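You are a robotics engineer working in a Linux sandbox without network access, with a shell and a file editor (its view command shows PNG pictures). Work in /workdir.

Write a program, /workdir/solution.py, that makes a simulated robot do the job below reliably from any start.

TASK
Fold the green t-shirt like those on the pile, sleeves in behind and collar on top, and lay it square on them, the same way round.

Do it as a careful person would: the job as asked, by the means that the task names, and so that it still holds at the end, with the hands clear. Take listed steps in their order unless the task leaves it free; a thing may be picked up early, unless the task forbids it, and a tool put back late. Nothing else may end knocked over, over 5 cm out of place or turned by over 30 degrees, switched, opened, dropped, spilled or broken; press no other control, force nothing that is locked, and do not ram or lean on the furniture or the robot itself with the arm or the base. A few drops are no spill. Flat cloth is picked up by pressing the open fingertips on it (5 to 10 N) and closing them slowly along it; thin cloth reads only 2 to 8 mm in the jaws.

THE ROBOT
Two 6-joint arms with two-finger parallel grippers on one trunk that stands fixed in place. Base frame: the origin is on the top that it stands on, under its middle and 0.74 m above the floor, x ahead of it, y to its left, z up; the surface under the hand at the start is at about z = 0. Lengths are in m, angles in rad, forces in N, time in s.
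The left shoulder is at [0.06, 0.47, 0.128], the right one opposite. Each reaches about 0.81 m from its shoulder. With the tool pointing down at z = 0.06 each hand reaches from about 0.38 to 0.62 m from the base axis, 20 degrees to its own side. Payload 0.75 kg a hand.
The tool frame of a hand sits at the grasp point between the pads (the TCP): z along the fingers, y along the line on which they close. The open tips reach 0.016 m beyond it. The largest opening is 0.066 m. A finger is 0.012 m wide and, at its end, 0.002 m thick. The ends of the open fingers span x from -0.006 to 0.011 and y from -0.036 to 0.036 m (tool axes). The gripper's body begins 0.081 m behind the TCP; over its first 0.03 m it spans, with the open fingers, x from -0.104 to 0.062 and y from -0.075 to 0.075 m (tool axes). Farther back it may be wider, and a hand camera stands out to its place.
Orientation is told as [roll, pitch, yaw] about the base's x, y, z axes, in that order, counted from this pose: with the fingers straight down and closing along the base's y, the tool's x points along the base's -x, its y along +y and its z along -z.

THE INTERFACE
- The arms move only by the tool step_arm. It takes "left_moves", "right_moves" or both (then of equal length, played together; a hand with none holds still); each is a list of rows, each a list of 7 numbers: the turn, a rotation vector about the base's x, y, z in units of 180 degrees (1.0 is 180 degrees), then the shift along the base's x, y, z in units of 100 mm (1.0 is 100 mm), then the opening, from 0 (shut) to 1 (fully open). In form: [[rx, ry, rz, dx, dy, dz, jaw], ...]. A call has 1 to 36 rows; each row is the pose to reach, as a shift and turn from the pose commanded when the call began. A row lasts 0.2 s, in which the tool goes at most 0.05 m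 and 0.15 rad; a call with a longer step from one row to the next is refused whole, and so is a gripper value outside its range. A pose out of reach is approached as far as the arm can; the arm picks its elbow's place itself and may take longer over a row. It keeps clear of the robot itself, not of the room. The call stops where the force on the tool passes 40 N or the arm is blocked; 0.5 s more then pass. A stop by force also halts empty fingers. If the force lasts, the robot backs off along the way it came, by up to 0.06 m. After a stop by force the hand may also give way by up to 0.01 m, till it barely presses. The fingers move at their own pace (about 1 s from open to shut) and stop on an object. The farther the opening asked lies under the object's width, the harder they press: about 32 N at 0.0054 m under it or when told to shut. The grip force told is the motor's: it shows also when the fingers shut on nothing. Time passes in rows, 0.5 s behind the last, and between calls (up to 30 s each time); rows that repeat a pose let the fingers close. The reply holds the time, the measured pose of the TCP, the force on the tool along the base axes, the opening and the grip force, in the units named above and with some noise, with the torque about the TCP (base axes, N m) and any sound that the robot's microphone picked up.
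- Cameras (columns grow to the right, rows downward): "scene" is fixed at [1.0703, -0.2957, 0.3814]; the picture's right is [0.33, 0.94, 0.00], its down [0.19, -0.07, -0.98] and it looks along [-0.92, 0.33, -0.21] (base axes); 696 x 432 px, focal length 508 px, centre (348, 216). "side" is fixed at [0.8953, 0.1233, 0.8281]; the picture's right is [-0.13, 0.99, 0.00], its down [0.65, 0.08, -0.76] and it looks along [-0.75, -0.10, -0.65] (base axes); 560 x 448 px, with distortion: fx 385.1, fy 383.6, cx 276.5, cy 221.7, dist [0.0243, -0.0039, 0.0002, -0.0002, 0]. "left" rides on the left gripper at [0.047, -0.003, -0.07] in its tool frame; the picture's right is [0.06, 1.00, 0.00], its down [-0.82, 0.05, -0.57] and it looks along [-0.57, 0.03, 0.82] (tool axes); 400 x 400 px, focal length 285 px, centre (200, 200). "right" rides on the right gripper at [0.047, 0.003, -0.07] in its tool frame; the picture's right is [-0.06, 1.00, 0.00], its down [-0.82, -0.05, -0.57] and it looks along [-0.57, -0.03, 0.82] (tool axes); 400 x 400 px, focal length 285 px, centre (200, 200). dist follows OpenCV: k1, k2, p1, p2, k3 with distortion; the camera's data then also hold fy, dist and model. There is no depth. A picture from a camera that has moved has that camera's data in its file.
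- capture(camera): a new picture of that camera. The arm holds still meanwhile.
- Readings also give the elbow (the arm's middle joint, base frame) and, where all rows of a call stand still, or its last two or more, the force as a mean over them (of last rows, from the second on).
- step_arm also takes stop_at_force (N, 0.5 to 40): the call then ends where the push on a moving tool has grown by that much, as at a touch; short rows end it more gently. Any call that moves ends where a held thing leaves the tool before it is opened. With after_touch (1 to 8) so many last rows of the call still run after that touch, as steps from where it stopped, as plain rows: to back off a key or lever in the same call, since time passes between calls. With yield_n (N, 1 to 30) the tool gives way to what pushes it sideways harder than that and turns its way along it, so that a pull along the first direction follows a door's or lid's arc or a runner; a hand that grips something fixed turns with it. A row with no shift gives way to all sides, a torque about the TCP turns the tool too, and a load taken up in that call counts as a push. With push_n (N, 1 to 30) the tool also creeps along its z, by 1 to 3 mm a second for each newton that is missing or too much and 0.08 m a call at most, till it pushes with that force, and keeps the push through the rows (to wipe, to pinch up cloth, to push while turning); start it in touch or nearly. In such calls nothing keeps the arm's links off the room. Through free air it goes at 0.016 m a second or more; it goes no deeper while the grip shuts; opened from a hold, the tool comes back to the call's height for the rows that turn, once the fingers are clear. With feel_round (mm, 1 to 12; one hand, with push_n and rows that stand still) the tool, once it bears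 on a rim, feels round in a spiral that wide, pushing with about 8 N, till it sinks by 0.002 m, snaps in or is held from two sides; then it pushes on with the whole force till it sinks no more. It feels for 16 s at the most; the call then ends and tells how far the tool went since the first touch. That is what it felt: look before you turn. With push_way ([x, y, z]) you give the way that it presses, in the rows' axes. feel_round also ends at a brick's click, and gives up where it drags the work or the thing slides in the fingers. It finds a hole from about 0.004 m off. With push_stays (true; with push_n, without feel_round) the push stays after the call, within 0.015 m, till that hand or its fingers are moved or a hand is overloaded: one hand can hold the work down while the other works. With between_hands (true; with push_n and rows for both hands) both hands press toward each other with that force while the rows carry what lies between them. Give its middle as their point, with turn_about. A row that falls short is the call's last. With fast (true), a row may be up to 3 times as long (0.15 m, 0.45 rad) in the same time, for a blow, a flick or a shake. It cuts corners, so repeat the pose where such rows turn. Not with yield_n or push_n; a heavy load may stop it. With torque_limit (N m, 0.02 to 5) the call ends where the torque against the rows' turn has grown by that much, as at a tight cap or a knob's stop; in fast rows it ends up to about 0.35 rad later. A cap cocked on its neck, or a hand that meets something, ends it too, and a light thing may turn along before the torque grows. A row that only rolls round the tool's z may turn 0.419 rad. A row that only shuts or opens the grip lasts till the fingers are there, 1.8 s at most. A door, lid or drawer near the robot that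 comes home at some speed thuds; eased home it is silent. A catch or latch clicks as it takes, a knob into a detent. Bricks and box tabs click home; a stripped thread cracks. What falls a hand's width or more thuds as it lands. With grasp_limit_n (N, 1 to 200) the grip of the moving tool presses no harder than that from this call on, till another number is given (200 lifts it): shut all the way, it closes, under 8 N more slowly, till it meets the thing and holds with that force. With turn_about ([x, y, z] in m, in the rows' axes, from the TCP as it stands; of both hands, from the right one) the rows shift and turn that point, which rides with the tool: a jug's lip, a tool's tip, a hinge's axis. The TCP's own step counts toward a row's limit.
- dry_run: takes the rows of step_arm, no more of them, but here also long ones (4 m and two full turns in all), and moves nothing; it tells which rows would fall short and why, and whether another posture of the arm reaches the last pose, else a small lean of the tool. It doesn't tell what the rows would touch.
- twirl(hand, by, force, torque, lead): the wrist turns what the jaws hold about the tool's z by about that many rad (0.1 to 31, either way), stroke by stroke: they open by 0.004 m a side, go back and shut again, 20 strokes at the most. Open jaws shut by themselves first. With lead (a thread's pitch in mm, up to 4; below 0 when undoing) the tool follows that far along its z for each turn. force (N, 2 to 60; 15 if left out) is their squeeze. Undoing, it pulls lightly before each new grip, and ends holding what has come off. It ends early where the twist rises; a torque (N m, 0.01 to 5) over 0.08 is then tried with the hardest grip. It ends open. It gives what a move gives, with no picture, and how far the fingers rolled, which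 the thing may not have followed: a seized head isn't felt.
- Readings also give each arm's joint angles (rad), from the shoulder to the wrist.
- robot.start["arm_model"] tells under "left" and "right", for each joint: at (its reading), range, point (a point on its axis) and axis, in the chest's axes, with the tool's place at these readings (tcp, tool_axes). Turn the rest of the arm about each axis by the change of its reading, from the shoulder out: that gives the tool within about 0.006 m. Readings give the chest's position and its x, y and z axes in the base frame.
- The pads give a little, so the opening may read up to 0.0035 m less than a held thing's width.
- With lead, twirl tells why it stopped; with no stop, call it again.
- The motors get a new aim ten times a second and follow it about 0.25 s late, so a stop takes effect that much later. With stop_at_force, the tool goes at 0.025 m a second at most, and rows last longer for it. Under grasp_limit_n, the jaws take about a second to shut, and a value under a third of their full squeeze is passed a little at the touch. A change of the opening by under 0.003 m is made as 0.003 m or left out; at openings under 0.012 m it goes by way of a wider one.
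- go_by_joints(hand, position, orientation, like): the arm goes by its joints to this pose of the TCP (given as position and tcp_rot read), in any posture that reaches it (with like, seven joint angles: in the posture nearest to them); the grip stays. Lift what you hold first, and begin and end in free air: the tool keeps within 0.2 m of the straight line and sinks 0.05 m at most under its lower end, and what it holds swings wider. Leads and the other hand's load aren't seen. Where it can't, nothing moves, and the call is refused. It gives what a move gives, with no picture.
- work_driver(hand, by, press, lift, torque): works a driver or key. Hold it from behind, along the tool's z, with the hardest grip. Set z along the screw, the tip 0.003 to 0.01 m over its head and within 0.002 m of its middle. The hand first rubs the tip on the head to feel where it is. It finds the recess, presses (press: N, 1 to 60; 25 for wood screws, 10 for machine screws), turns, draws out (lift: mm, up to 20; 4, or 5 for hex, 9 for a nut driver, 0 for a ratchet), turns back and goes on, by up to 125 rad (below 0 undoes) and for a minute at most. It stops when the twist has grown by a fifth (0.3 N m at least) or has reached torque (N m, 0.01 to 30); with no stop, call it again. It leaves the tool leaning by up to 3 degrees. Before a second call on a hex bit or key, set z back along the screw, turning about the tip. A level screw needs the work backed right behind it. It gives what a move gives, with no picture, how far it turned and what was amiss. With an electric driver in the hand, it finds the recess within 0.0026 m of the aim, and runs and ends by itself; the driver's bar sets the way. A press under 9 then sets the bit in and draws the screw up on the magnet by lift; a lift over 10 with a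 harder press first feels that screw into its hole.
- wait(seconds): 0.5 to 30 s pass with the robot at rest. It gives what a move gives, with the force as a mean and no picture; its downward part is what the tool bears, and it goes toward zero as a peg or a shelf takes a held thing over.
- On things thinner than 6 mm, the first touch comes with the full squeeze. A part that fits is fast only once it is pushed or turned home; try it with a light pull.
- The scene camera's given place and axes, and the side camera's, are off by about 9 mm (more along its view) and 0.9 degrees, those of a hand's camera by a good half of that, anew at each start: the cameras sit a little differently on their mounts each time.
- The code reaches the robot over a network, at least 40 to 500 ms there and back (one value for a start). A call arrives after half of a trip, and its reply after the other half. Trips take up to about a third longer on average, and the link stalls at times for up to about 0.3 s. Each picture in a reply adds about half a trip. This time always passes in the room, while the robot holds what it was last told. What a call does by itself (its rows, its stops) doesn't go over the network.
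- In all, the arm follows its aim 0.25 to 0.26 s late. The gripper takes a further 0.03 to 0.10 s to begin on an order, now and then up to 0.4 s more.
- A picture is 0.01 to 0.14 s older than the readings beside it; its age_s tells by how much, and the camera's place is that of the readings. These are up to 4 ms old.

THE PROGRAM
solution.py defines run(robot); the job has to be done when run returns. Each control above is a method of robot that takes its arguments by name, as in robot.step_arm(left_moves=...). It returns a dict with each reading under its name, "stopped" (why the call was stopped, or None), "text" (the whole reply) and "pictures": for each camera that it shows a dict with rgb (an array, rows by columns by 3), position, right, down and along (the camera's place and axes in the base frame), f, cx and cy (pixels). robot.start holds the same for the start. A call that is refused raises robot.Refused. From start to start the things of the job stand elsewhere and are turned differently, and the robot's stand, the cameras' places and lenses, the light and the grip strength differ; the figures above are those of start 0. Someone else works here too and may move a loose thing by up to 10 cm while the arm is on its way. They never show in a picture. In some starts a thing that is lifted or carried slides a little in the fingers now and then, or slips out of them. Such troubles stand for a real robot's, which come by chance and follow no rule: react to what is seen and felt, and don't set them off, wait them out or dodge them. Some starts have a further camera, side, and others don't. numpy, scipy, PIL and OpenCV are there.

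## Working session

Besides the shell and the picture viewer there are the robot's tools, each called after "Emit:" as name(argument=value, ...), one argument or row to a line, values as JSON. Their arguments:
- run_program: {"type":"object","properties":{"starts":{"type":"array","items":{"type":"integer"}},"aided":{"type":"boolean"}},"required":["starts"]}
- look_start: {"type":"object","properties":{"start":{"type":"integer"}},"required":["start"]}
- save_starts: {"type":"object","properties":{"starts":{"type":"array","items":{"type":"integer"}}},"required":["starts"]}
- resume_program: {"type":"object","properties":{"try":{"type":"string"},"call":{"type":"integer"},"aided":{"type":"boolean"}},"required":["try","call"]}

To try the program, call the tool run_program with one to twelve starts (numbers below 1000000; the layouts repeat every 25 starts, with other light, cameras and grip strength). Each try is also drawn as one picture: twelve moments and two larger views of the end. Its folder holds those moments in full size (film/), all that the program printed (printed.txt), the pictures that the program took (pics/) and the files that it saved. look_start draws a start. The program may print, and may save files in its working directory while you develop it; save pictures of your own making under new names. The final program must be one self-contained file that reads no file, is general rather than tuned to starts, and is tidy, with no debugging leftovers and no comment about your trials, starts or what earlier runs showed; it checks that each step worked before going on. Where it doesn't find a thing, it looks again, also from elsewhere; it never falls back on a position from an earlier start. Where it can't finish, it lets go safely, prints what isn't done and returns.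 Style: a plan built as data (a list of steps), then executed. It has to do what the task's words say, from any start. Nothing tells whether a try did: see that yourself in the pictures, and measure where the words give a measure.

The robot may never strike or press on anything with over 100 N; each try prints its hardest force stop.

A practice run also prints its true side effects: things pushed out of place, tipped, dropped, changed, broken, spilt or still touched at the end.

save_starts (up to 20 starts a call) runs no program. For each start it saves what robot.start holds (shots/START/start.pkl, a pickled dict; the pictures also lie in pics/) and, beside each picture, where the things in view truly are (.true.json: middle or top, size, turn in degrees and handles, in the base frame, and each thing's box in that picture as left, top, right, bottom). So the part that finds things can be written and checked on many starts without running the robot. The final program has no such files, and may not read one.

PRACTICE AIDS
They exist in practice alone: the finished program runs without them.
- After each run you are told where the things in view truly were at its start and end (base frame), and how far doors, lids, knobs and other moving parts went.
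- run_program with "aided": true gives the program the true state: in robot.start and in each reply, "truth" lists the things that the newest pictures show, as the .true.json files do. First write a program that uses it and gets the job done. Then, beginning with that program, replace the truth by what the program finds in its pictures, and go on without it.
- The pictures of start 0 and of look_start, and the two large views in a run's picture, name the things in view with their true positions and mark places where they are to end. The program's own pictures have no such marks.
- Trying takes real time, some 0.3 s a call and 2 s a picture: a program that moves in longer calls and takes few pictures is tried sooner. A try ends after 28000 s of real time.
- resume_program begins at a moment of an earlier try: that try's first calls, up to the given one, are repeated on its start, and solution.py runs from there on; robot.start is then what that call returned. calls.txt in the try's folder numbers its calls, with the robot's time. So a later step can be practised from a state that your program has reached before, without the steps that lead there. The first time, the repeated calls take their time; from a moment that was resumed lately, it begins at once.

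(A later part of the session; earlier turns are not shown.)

View /workdir/tmp/b.jpg

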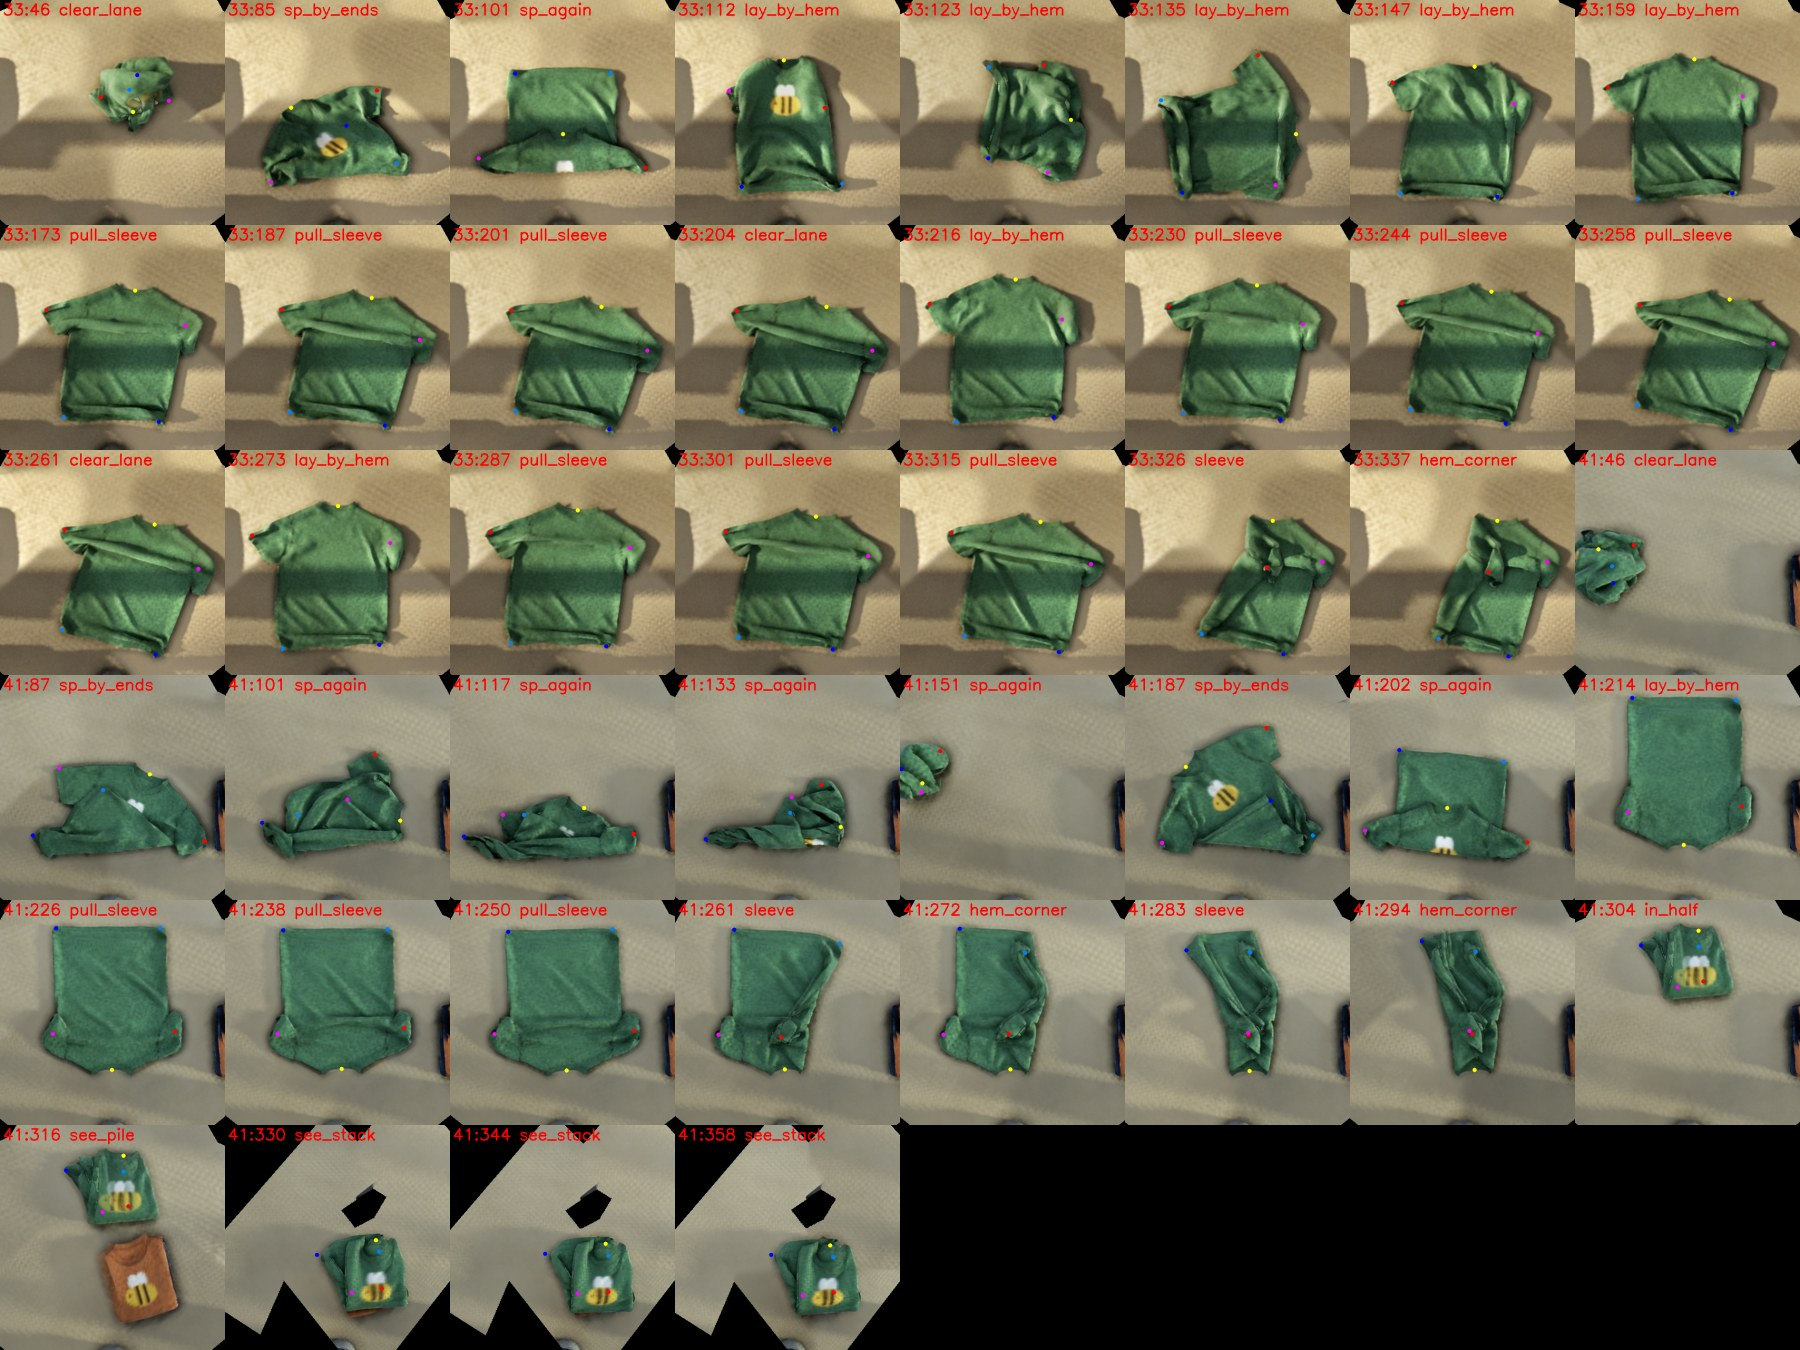

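View /workdir/tmp/c.jpg

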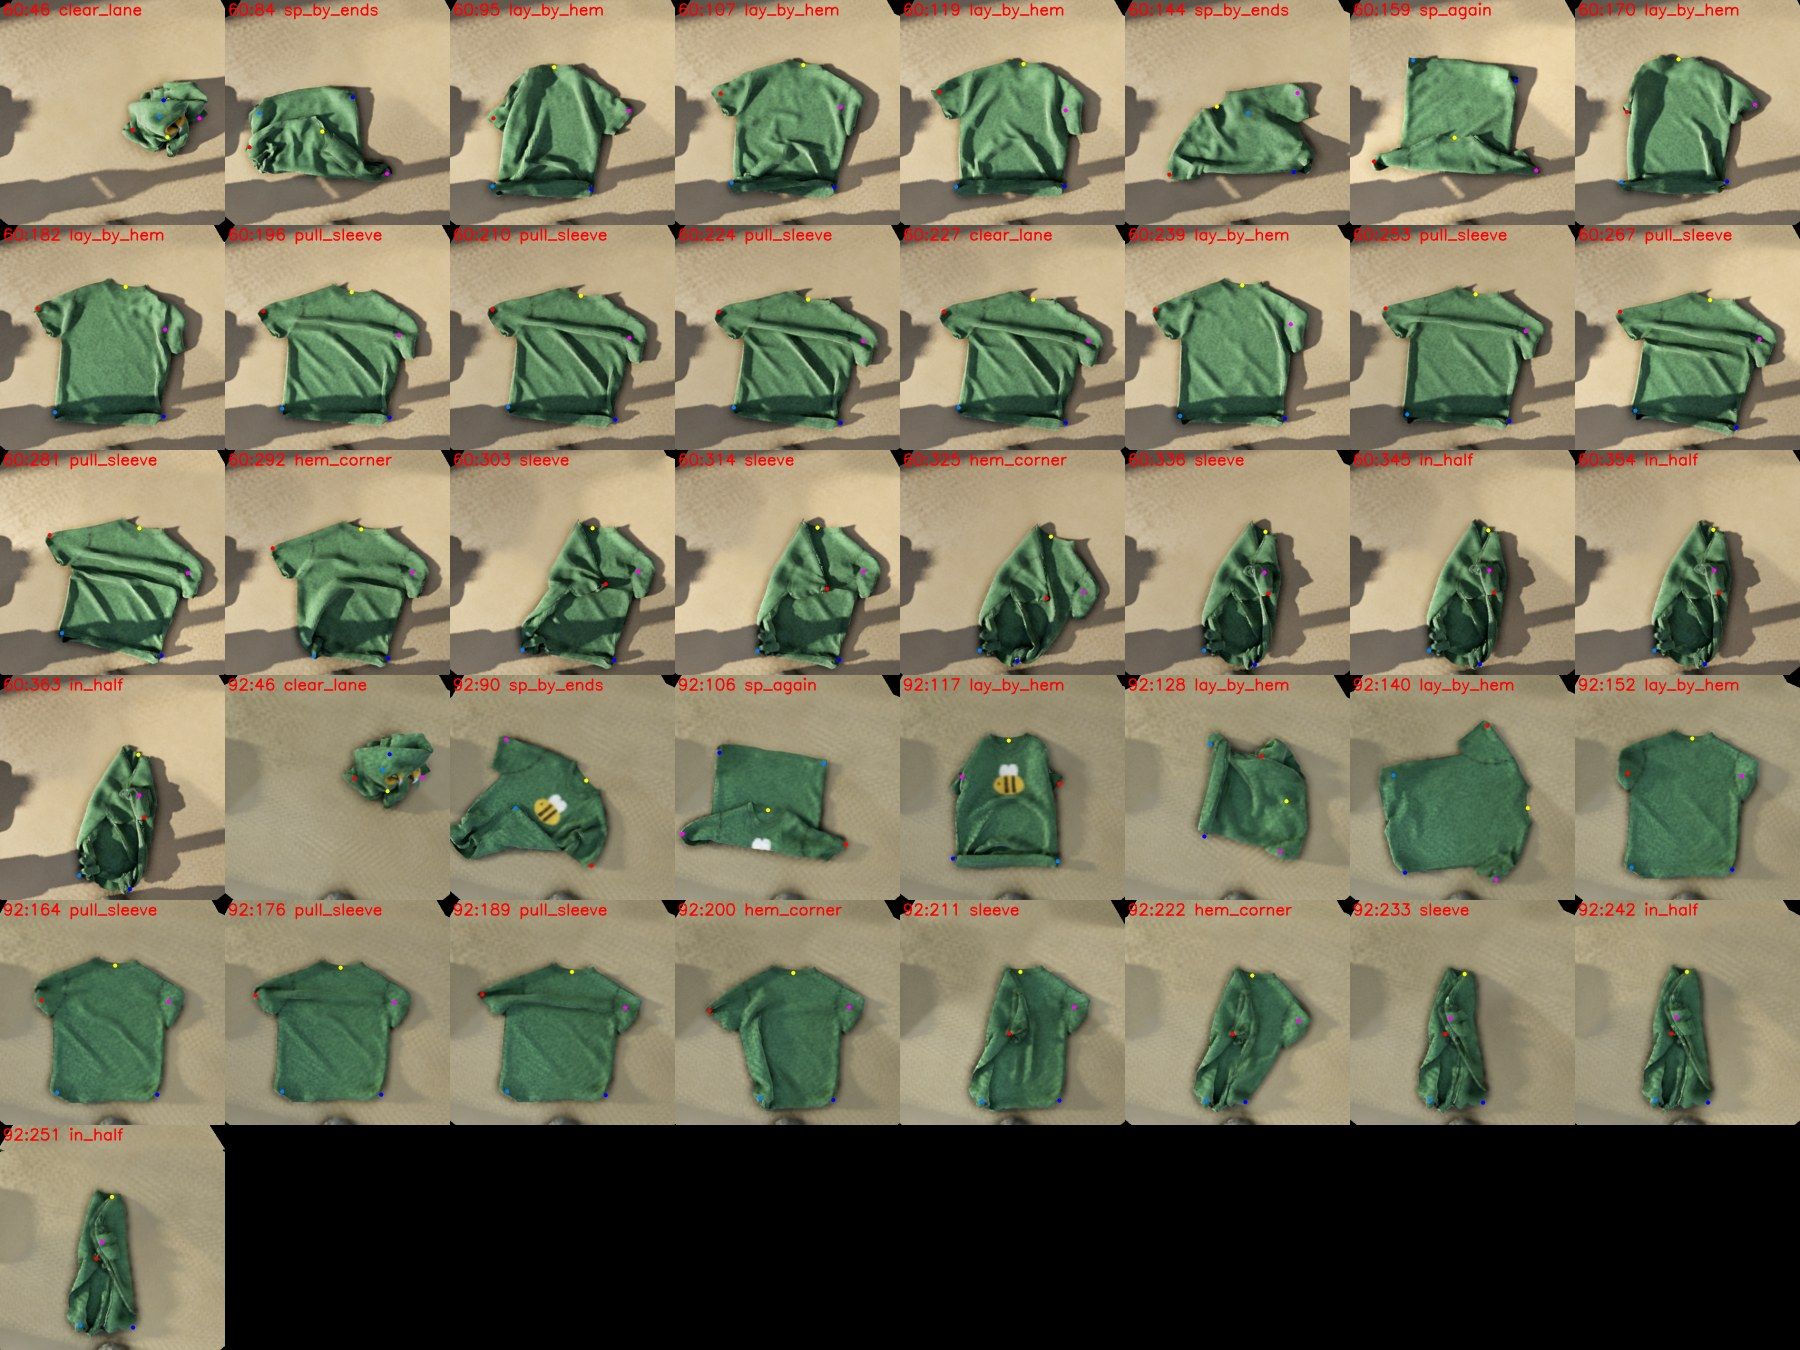

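View /workdir/tmp/a.jpg

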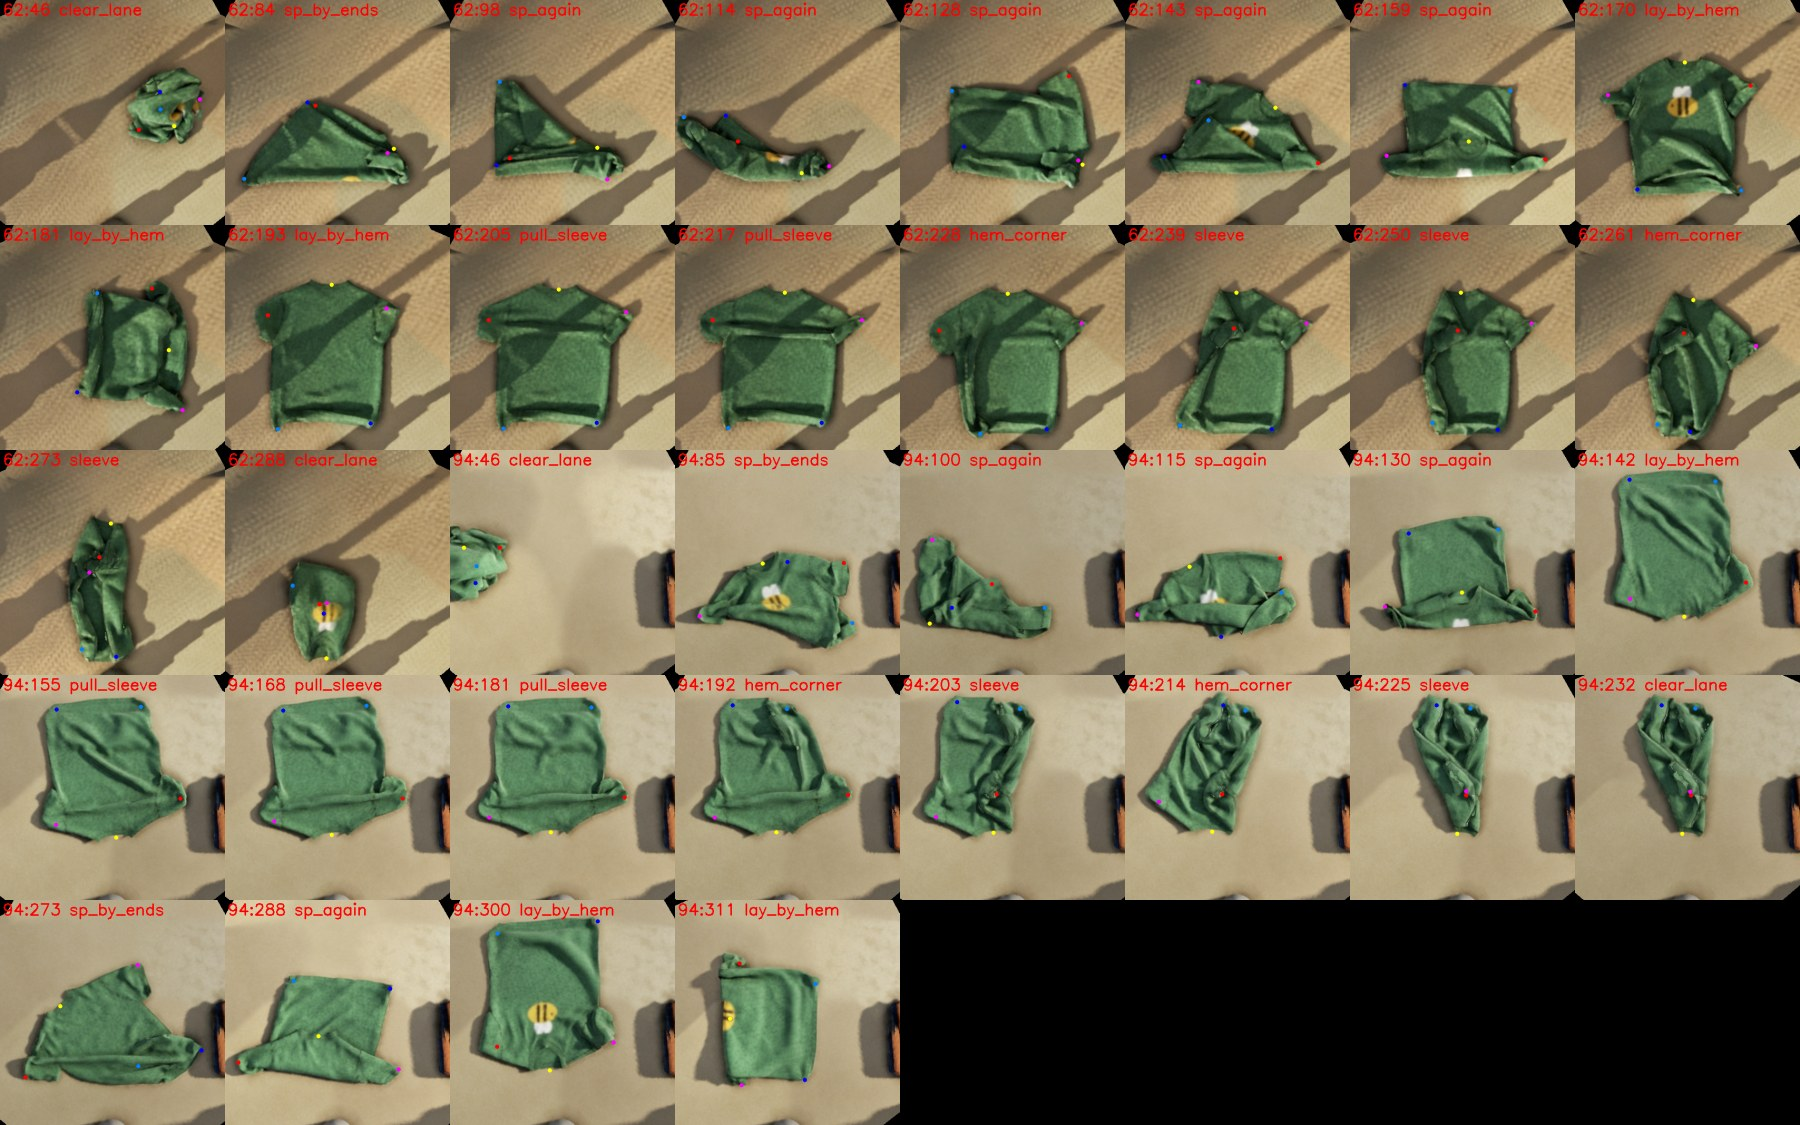

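```bash
cd /workdir && wc -l src/*.py dev/*.py && ls runs | tail -20 && cat src/h_unfold.py
```

```text
   198 src/a_kin.py
   135 src/b_cam.py
   108 src/c_rig.py
    32 src/d_setup.py
   162 src/e_see.py
   167 src/f_hands.py
   139 src/g_pile.py
   146 src/h_unfold.py
   192 src/i_fold.py
   122 src/j_plan.py
    57 dev/base.py
     5 dev/c1.py
    27 dev/cal1.py
    47 dev/cal2.py
    56 dev/cal3.py
   152 dev/common.py
    20 dev/e1.py
    17 dev/e2.py
     8 dev/e3.py
    46 dev/e4.py
    69 dev/e5.py
    14 dev/e6.py
    25 dev/e7.py
    33 dev/e8.py
     1 dev/err.py
    55 dev/harness.py
    20 dev/kin.py
    29 dev/lib.py
    39 dev/mock.py
    27 dev/mockrun.py
    14 dev/mont.py
     9 dev/pics.py
    31 dev/r1.py
    33 dev/r2.py
    34 dev/r3.py
    40 dev/r4.py
     4 dev/res.py
     9 dev/sheet.py
    19 dev/surv.py
    15 dev/surv2.py
    14 dev/sv.py
    12 dev/t1.py
     9 dev/t10.py
    17 dev/t11.py
    21 dev/t12.py
    15 dev/t13.py
    21 dev/t14.py
    19 dev/t15.py
    13 dev/t16.py
    18 dev/t2.py
     9 dev/t3.py
    14 dev/t4.py
     9 dev/t5.py
     7 dev/t6.py
    10 dev/t7.py
    10 dev/t8.py
     6 dev/t9.py
    12 dev/v1.py
  2592 total
018_start41
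018_start60
018_start62
018_start68
018_start9
018_start92
018_start94
018_start97
019_start14
019_start3
019_start33
019_start40
019_start41
019_start60
019_start62
019_start68
019_start9
019_start92
019_start94
019_start97


# ----------------------------------------------------- laying the shirt flat

ALONG_X, ALONG_Y = np.eye(2)
HEM_HOLD, HEM_MISFIT, ROUNDS = 0.275, 0.11, 16
FRONT, UNKNOWN, BACK = 1, 0, -1
TRAIL_VIEW = ((0.22, 0.18, 0.45), (0.32, 0.0), 0.0)
# Tracks of both hands. For shaking: x and height. For laying: distance from where the hem is to end, and height.
SHAKE_OUT = [(0.5, 0.52), (0.38, 0.42)] * 2 + [(0.62, 0.44)] * 2 + [(0.46, 0.3), (0.32, 0.16), (0.22, 0.035)]
TURN_OVER = [(0.05, 0.48)] * 2 + [(0.2, 0.33), (0.34, 0.2), (0.44, 0.3)]
LAY_DOWN = [(0.46, 0.48)] * 3 + [(0.29, 0.32), (0.14, 0.16), (0.04, 0.035), (0.0, 0.025)]

# A way to lay the shirt down: from the right hand to the left, the hem's middle, up the body, room to lay it in.
Lay = namedtuple("Lay", "line hem up room")


def hoist_and_drag(rig, hand):
    """Shake the shirt from one hand and draw it over the table, so that its lowest point trails; returns the way."""
    start, end = np.array([0.175, -0.07 * SIDE[hand]]), np.array([0.495, 0.165 * SIDE[hand]])
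    top, dip, middle, low = (upright(at(xy, z), rig.aim[hand][YAW]) for xy, z in (
        (start, 0.58), (start, 0.36), (0.6 * start + 0.4 * end, 0.5), (end, 0.18)))
    rig.move({hand: [changed(rig.aim[hand], z=0.15), top, dip, top, dip, top, top, middle, low]},
             [STEADY, BRISK] + [QUICK] * 4 + [STEADY] * 3)
    return unit(end - start)


def spread(job):
    """Stretch the shirt between both hands, shake it out and lay it down toward the robot."""
    bar, middle = Bar(job.rig, ALONG_Y), np.array([0.38, job.lay.hem[1]])
    bar.width = min(bar.width, 0.42)
    bar.hoist(middle, 0.5)
    while bar.width < 0.54 and bar.tension() < 4.5:
        bar.width += 0.025
        bar.go([(middle, 0.5)], STEADY)
    bar.width = bar.taut_width() - 0.005
    bar.go([(np.array([x, middle[1]]), z) for x, z in SHAKE_OUT], [QUICK] * 4 + [BRISK] * 2 + [0.045] * 3)


def spread_by_ends(job, shirt, hoists):
    """Hang the shirt from its lowest point so many times, which finds two ends of it; then spread it by them."""
    rig = job.rig
    reach = np.linalg.norm(shirt.outline - shirt.centre, axis=1)
    point, inward = shirt.tip(reach - 3 * np.maximum(0, 0.17 - shirt.outline[:, 0]))
    for count in range(1, hoists + 3):
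        depth = 0.035 if count == 1 and hoists > 1 else 0.018  # a heap's outline looks wider than it is
        hand, pose = best_pinch(point + depth * inward, inward, 0.048)
        pinch(rig, {hand: pose})
        way, free = hoist_and_drag(rig, hand), other(hand)
        rig.move({free: [view_pose(free, *TRAIL_VIEW)] * 2}, QUICK)
        trail = Footprint([rig.look(free)])
        if not trail.found:
            raise Trouble("lost sight of the shirt")
        point, inward = trail.tip(-trail.outline @ way)
        pose = pinch_pose(free, point + 0.018 * inward, inward, 0.045)[1]
        if count >= hoists and pose is not None and norm(point - rig.aim[hand][:2]) > 0.22:
            pinch(rig, {free: pose})
            return spread(job)
        release(rig)
    raise Trouble("found no two ends of the shirt")


def spread_again(job, shirt):
    """Spread the shirt by what hung lowest the last time and the point farthest from that."""
    lowest = shirt.tip(shirt.outline[:, 0])
    tips = [lowest, shirt.tip(np.linalg.norm(shirt.outline - lowest[0], axis=1))]
    options = [(math.inf, None)]
    for pair in (tips, tips[::-1]):
        span = pair[0][0] - pair[1][0]
        spin = wrap(heading(ALONG_Y) - heading(span))
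        costs, poses = zip(*(pinch_pose(hand, point + 0.018 * inward, inward, 0.045, to_turn=spin)
                             for hand, (point, inward) in zip(HANDS, pair)))
        if span[1] > -0.05 and norm(span) > 0.22:
            options.append((sum(costs) + abs(spin), poses))
    poses = min(options, key=lambda option: option[0])[1]
    if poses is None:
        raise Trouble("the ends of the shirt are out of reach")
    pinch(job.rig, dict(zip(HANDS, poses)))
    spread(job)


def hem_hold(job, corners, up, face):
    """The best way to take the hem's corners: the poses, the lay, and whether that turns the shirt over.
    Where the lane would get the shirt face up it is laid sideways, so that the hands can change corners."""
    options = [(math.inf, None, None, None)]
    for pair, lay in itertools.product((corners, corners[::-1]), (job.lay, job.sideways)):
        span = pair[0] - pair[1]
        spin = wrap(heading(lay.line) - heading(span))
        flips = bool(towards(heading(up) + spin) @ lay.up < 0)
        ways = [unit(up - SIDE[hand] * unit(span)) for hand in HANDS]
        costs, poses = zip(*(pinch_pose(hand, corner + 0.016 * way, way, 0.04, 0.0, spin + flips * mirror_twist(way, span))
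                             for hand, corner, way in zip(HANDS, pair, ways)))
        detour = 4 if lay is job.sideways else 8 * (face == (BACK if flips else FRONT))
        if span[1] > -0.08 and abs(spin) < 2.3:
            options.append((sum(costs) + 0.5 * abs(spin) + detour, dict(zip(HANDS, poses)), lay, flips))
    return min(options, key=lambda option: option[0])[1:]


def lay_by_hem(rig, poses, lay, flips):
    """Let the shirt hang from the corners of its hem, and lay it down collar first."""
    pinch(rig, poses)
    hem_line = poses["left"][:2] - poses["right"][:2]
    bar = Bar(rig, lay.line, [flips * mirror_twist(jaw_line(poses[hand]), hem_line) for hand in HANDS])
    bar.width = HEM_HOLD
    track = LAY_DOWN if flips or lay.room < LAY_DOWN[0][0] else TURN_OVER + LAY_DOWN
    stops = [(lay.hem + min(distance, lay.room) * lay.up, z) for distance, z in track]
    bar.hoist(lay.hem + min(0.25, lay.room) * lay.up, 0.48)
    bar.go(stops, [BRISK] + [STEADY] * (len(stops) - 1))
    let_go(rig, {hand: 0.03 * SIDE[hand] * lay.line - 0.015 * lay.up for hand in HANDS}, 0.04)


def lies_ready(layout, lay):
    off = np.abs(within(np.r_[lay.hem, heading(lay.up)], layout.hem))
    return layout.up @ lay.up > 0.97 and np.all(off < 0.045) and layout.length > SHIRT_LENGTH - 0.035


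def lay_flat(job):
    """Work the shirt open until it lies flat and face down in the lane between the arms."""
    rig, last, face, bad_lays = job.rig, None, UNKNOWN, 0
    for _ in range(ROUNDS):
        job.check_time()
        shirt = see_shirt(rig)
        corners, up, misfit = shirt.hem()
        layout = layout_from_hem(shirt, corners, up)
        is_flat = misfit < HEM_MISFIT and layout.is_open()
        if last is not job.sideways:
            face = FRONT if shirt.emblem_area > (0.0004 if is_flat else 0.0015) else BACK if is_flat else UNKNOWN
        if last is job.lay:
            if face == BACK and lies_ready(layout, last):
                job.layout = layout
                return
            bad_lays += 0 if face == FRONT and is_flat else 1 if layout.length > 0.33 else 3
        poses, lay, flips = hem_hold(job, corners, up, face)
        try:
            if poses and misfit < HEM_MISFIT * (1.5 if isinstance(last, Lay) else 1.0) and bad_lays < 3:
                lay_by_hem(rig, poses, lay, flips)
                last, face = lay, -face if flips else face
            elif last == "spread":
                spread_again(job, shirt)
            else:
                hoists, last, bad_lays = 1 if shirt.area > 0.06 else 2, "spread", 0
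                spread_by_ends(job, shirt, hoists)
        except Trouble:
            last = None
        release(rig)
    raise Trouble("could not get the shirt to lie flat")
```

```bash
cd /workdir && cat src/i_fold.py src/j_plan.py
```

```text
# ------------------------------------------------------- folding and stacking

SIDES = (1, -1)
SIDE_CREASE, CUFF_HOLD, PILE_GAP = 0.089, np.array([-0.105, 0.222]), 0.032
# Ways over a crease, as shares of the way and of the height; for the half fold also the fingers' lean and roll.
SIDE_ARC = ((0.12, 0.45), (0.35, 0.92), (0.55, 1.0), (0.8, 0.65), (1.0, 0.0))
HALF_ARC = ((0.05, 0.25, 0.55, 0.5), (0.15, 0.55, 0.8, 1.2), (0.3, 0.85, 0.8, 1.9), (0.5, 1.0, 0.8, 2.3),
            (0.75, 0.72, 0.7, 2.6), (0.93, 0.3, 0.55, 2.8), (1.0, 0.02, 0.5, 2.8))
# Drawing the folded shirt onto the pile: share of the way, height and lean of the fingers.
ONTO_PILE = ((0.0, 0.06, 0.5), (0.1, 0.1, 0.7), (0.45, 0.13, 0.75), (0.8, 0.11, 0.7), (1.0, 0.06, 0.58))
ALONG_PILE = ((0.0, 0.07, 0.5), (1.0, 0.06, 0.55))
VARIANT = [0, 0]


def look_again(job):
    """The shirt as it lies now, in the axes that it had when flat."""
    job.layout = Layout(see_shirt(job.rig), job.layout.collar, job.layout.hem)
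    return job.layout


def sleeve_tip(layout, side):
    return layout.shirt.tip(side * layout.v + 0.35 * layout.u - (layout.u < -0.2))


def sleeve_is_out(layout, side):
    return layout.edge(side, CUFF_TIP[0], 0.05) > 0.225 and layout.top(0.1 * side) > -0.03


def pull_sleeves(rig, layout):
    """Take the outermost point on either side and draw it some way toward where the cuff belongs."""
    poses, shifts = {}, {}
    for side in SIDES:
        hand, (tip, inward) = layout.hand(side), sleeve_tip(layout, side)
        poses[hand] = pinch_pose(hand, tip + 0.015 * inward, inward, 0.04)[1]
        shift = layout.point(*CUFF_HOLD * (1, side)) - tip - 0.015 * inward
        shifts[hand] = unit(shift) * min(norm(shift), 0.04)
    pinch(rig, poses)
    bar, starts = Bar(rig, unit(layout.across * layout.across[1])), dict(rig.aim)
    for share in np.linspace(0, 1, 4):
        rig.move({h: [changed(starts[h], starts[h][:2] + share * shifts[h], 0.05)] for h in HANDS}, GENTLE, loaded=True)
        if bar.tension() > 5:
            break
    rig.move({hand: [changed(rig.aim[hand], z=0.025)] for hand in HANDS}, GENTLE, loaded=True)
    let_go(rig, {hand: 0.025 * SIDE[hand] * bar.line for hand in HANDS}, 0.04)


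def draw_sleeves_out(job):
    for _ in range(3):
        if all(sleeve_is_out(job.layout, side) for side in SIDES):
            break
        pull_sleeves(job.rig, job.layout)
        shirt = see_shirt(job.rig)
        job.layout = layout_from_hem(shirt, *shirt.hem()[:2])
    job.demand(job.layout.is_open() and job.layout.up @ job.lay.up > 0.95, "the shirt no longer lies flat", 0)
    job.demand(all(job.layout.edge(side, CUFF_TIP[0], 0.07) > 0.2 for side in SIDES), "a sleeve is tucked away", 3)


def fold_over(job, side, spot, closing, drift=0.0):
    """Pinch the cloth at this spot and lay it down as its mirror image about the crease on this side."""
    rig, layout, hand = job.rig, job.layout, job.layout.hand(side)
    beyond = side * within(layout.place, spot)[1] - SIDE_CREASE
    pinch(rig, {hand: pinch_pose(hand, spot, closing, 0.04, to_turn=mirror_twist(closing, layout.up))[1]})
    start = rig.aim[hand]
    tip = at(spot - 2 * beyond * side * layout.across + drift * layout.up, 0.012)
    yaw = start[YAW] + mirror_twist(jaw_line(start), layout.up)
    goal = fingertips(tip, fitted(hand, fingertips(tip, (0.0, 0.0), yaw))[LEAN], yaw)
    track = [start + share * (goal - start) for share, _ in SIDE_ARC]
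    rig.move({hand: [changed(pose, z=pose[Z] + height * (0.7 * beyond + 0.01))
                     for pose, (_, height) in zip(track, SIDE_ARC)]}, 0.03, loaded=True)
    let_go(rig, {hand: -0.025 * side * layout.across})
    look_again(job)


def fold_sleeve(job, side):
    layout = job.layout
    tip, inward = sleeve_tip(layout, side)
    if VARIANT[0]:
        along = unit(0.88 * layout.up + 0.47 * side * layout.across)
        tip, _ = layout.shirt.tip(-np.linalg.norm(layout.shirt.outline - (tip - 0.035 * along), axis=1))
        fold_over(job, side, tip + 0.013 * side * left_of(along) * -1, along)
    else:
        fold_over(job, side, tip + 0.015 * inward, inward)


def fold_hem_corner(job, side):
    layout = job.layout
    corner, _ = layout.shirt.tip(side * layout.v - layout.u)
    if VARIANT[0]:
        fold_over(job, side, corner + 0.022 * layout.up - 0.012 * side * layout.across, layout.up, -0.005)
    else:
        diagonal = unit(layout.up - side * layout.across)
        fold_over(job, side, corner + 0.017 * diagonal, diagonal, -0.008)


def fold_side(job, side):
    """Fold one side of the body in over the back, with its sleeve."""
    for part in (fold_sleeve, fold_hem_corner)[::-1 if VARIANT[1] else 1]:
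        part(job, side)
    for _ in range(3):
        layout = job.layout
        widest = np.argmax(side * layout.v)
        if side * layout.v[widest] < PILE_HALF[1] + 0.016:
            return
        u = np.clip(layout.u[widest], 0.025 - layout.length, -0.04)
        fold_over(job, side, layout.point(u, side * (layout.edge(side, u) - 0.01)), layout.up)
    job.demand((side * job.layout.v).max() < PILE_HALF[1] + 0.025, "a side of the shirt will not stay folded in", 2)


def side_grip(hand, tip, up, lean, roll=0.0, gap=0.0):
    """Fingertips that lean toward the other hand and close across the shirt; the roll turns the held edge over."""
    across = left_of(up) * np.sign(up[0])
    rolled = roll if up[0] > 0 else math.pi - roll
    return fingertips(tip, -SIDE[hand] * lean * across, heading(across) - math.pi / 2 - SIDE[hand] * rolled, gap)


def let_go_sideways(rig, up):
    let_go(rig, {hand: 0.035 * SIDE[hand] * np.sign(up[0]) * left_of(up) for hand in HANDS}, 0.025)
    rise(rig, HANDS, 0.17)


def fold_in_half(job):
    """Carry the shoulders over onto the hem, so that the collar comes to lie on top."""
    rig, layout, up = job.rig, job.layout, job.layout.up
    crease = layout.u.max() - max(0.218, np.ptp(layout.u) / 2 + 0.006)
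    spots, spans = {}, {}
    for side in SIDES:
        hand, (corner, _) = layout.hand(side), layout.shirt.tip(layout.u + 1.5 * side * layout.v)
        spots[hand] = corner - 0.012 * up - 0.008 * side * layout.across
        spans[hand] = within(layout.place, spots[hand])[0] - crease
    pinch(rig, {hand: side_grip(hand, at(spots[hand], 0.004), up, 0.25, gap=0.04) for hand in HANDS})
    rig.move({h: [side_grip(h, at(spots[h] - 2 * share * spans[h] * up, 0.02 + 0.85 * height * spans[h]), up, lean, roll)
                  for share, height, lean, roll in HALF_ARC] for h in HANDS}, [STEADY] * 4 + [0.03] * 3, loaded=True)
    let_go_sideways(rig, up)
    job.parcel = see_shirt(rig, 0.015)
    _, half, excess = job.parcel.box(heading(-up))
    job.demand(np.all(np.abs(half - PILE_HALF) < 0.0125) and excess < 0.015, "the folded shirt is not neat", 2)
    job.demand(job.parcel.emblem_area > 0.001, "the shirt's front is not on top", 0)


def fetch_pile(job):
    """Slide the pile up to the folded edge of the shirt."""
    place, half, _ = job.parcel.box(heading(-job.lay.up))
    if not job.pile_moved:
        job.pile = job.pile_home = pile_place(see_pile(job.rig, job.pile, False))
    goal = np.r_[place[:2] - (half[0] + PILE_GAP + PILE_HALF[0]) * towards(place[2]), place[2]]
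    slide_pile(job, goal, np.array([0.018, 0.022, 0.11]), np.vstack([FIXTURES, job.parcel.outline[::6]]))


def draw_parcel(job, level, track, short):
    """Take the folded shirt by both corners of its folded edge and draw it to where the pile is."""
    rig, (place, half, _) = job.rig, job.parcel.box(job.pile[2])
    u, v = within(place, job.parcel.outline).T
    near_fold, spots, goals = np.abs(u + half[0] - 0.025) < 0.008, {}, {}
    for hand in HANDS:
        side = SIDE[hand] * np.sign(math.cos(place[2]))
        hold = np.array([0.018 - half[0], side * ((side * v[near_fold]).max() - 0.012)])
        spots[hand] = place[:2] + hold @ axes_2d(place[2])
        goals[hand] = job.pile[:2] + (hold + (short, 0.0)) @ axes_2d(job.pile[2])

    def grip(hand, share, z, lean, gap=0.0):
        up = -towards(place[2] + share * wrap(job.pile[2] - place[2]))
        return side_grip(hand, at(spots[hand] + share * (goals[hand] - spots[hand]), z), up, lean,
                         0.0 if up[0] > 0 else math.pi, gap)

    pinch(rig, {hand: grip(hand, 0.0, level + 0.005, 0.25, 0.045) for hand in HANDS})
    rig.move({hand: [grip(hand, *stop) for stop in track] for hand in HANDS}, 0.02, loaded=True)
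    let_go_sideways(rig, -towards(job.pile[2]))


def see_stack(job):
    """Look at the shirt on the pile; returns how far its edges lie from the pile's at the most."""
    views = [overlook(job.rig, hand, job.pile[:2]) for hand in HANDS]
    job.parcel = Footprint(views, PILE_HEIGHT + 0.014)
    if not job.parcel.found:
        raise Trouble("cannot see the shirt on the pile")
    place, half, _ = job.parcel.box(job.pile[2])
    corners = place[:2] + (np.array(list(itertools.product(SIDES, SIDES))) * half) @ axes_2d(place[2])
    return np.abs(np.abs(within(job.pile, corners)) - PILE_HALF).max()


def stack(job):
    job.parcel = see_shirt(job.rig, 0.015)
    draw_parcel(job, 0.0, ONTO_PILE, 0.004)
    job.stacked = True
    for _ in range(2):
        off = see_stack(job)
        if off < 0.016:
            return
        draw_parcel(job, PILE_HEIGHT, ALONG_PILE, 0.0)
    job.demand(see_stack(job) < 0.025, "the shirt does not lie square on the pile", 2)


# ------------------------------------------------------------------- the job

TIME_LIMIT, MAX_SETBACKS = 2400.0, 8


class OutOfTime(Exception):
    """The job has taken too long."""


class Job:
    """What the steps know and hand on to each other."""

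    def __init__(self, robot):
        self.rig, self.setbacks, self.views = Rig(robot), 0, []
        self.pile = self.pile_home = self.lay = self.sideways = self.layout = self.parcel = None
        self.pile_moved = self.stacked = False

    def check_time(self):
        if self.rig.reading["t"] > TIME_LIMIT:
            raise OutOfTime

    def demand(self, holds, complaint, patience):
        """Insist on something; a matter of neatness only up to so many setbacks (0: always)."""
        if not holds and not 0 < patience <= self.setbacks:
            raise Trouble(complaint)


def calibrate_arms(job):
    job.views += tour(job.rig)
    error, matches = calibrate(job.views)
    job.demand(matches > 60, "too little to be seen for calibrating the arms", 1)
    job.rig.set_error(error)
    for view in job.views:
        view.correct(error[view.hand])


def find_pile(job):
    """Find the pile, and choose from it where and which way round the shirt is to be laid out."""
    pile = Footprint(job.views, PILE_HEIGHT - 0.004, (ORANGE,))
    if pile_place(pile) is None:
        pile = see_pile(job.rig, pile.centre if pile.found else np.array(SEARCH_SPOTS[0]), False)
    job.pile = job.pile_home = pile_place(pile)
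    side = np.sign(job.pile[1])
    room = np.abs(pile.outline[pile.outline[:, 0] < 0.45, 1]).min(initial=1.0)
    lane = side * np.clip(room - 0.31, -0.04, 0.02)
    hem, up = (0.145, ALONG_X) if math.cos(job.pile[2]) < 0 else (0.59, -ALONG_X)
    job.lay = Lay(ALONG_Y, np.array([hem, lane]), up, LAY_DOWN[0][0])
    job.sideways = Lay(-side * ALONG_X, np.array([0.32, 0.05 * side]), -side * ALONG_Y, 0.2)


def clear_lane(job):
    """Before another try at folding: the shirt comes off the pile, and the pile goes back to its place."""
    if not job.pile_moved:
        return
    rig, shirt = job.rig, see_shirt(job.rig, 0.03)
    if job.stacked or clearance(job.pile, shirt.outline) < 0.01:
        away = np.array([0.33, -0.25 * np.sign(job.pile_home[1])])
        point, inward = shirt.tip(-np.linalg.norm(shirt.outline - away, axis=1))
        spot = point + 0.02 * inward
        hand, pose = best_pinch(spot, inward, 0.045, PILE_HEIGHT * (clearance(job.pile, spot[None]) < 0))
        pinch(rig, {hand: pose})
        rig.move({hand: [upright(at(xy, z), pose[YAW]) for xy, z in ((spot, 0.5), (away, 0.55), (away, 0.15))]})
        release(rig)
        shirt, job.stacked = see_shirt(rig), False
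    job.pile = pile_place(see_pile(rig, job.pile, False))
    send_pile_home(job, np.vstack([FIXTURES, shirt.outline[::6]]))


def return_pile(job):
    job.pile = pile_place(see_pile(job.rig, job.pile, True))
    send_pile_home(job)


def clear_hands(job):
    park(job.rig, *HANDS)


Step = namedtuple("Step", "task action back_to")
PLAN = [
    Step("calibrate the arms", calibrate_arms, calibrate_arms),
    Step("find the pile", find_pile, find_pile),
    Step("clear the space between the arms", clear_lane, clear_lane),
    Step("lay the shirt flat, face down", lay_flat, clear_lane),
    Step("draw the sleeves out", draw_sleeves_out, clear_lane),
    Step("fold one side and its sleeve in", lambda job: fold_side(job, 1), clear_lane),
    Step("fold the other side and its sleeve in", lambda job: fold_side(job, -1), clear_lane),
    Step("fold the shirt in half, collar on top", fold_in_half, clear_lane),
    Step("slide the pile up to the shirt", fetch_pile, fetch_pile),
    Step("lay the shirt on the pile", stack, clear_lane),
    Step("slide the pile back to its place", return_pile, return_pile),
    Step("take the hands clear", clear_hands, clear_hands),
]


def execute(job):
    """Work through the plan; returns the steps that are left undone."""
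    index = 0
    while index < len(PLAN) and job.setbacks <= MAX_SETBACKS:
        step = PLAN[index]
        try:
            job.check_time()
            step.action(job)
            index += 1
        except OutOfTime:
            break
        except (Trouble, job.rig.robot.Refused) as trouble:
            print(f"setback in '{step.task}': {trouble}")
            job.setbacks += 1
            release(job.rig)
            if isinstance(trouble, Miss) and job.layout is not None:
                look_again(job)
            else:
                index = [earlier.action for earlier in PLAN].index(step.back_to)
    return PLAN[index:]


def run(robot):
    job = Job(robot)
    for step in execute(job):
        print("not done:", step.task)
```

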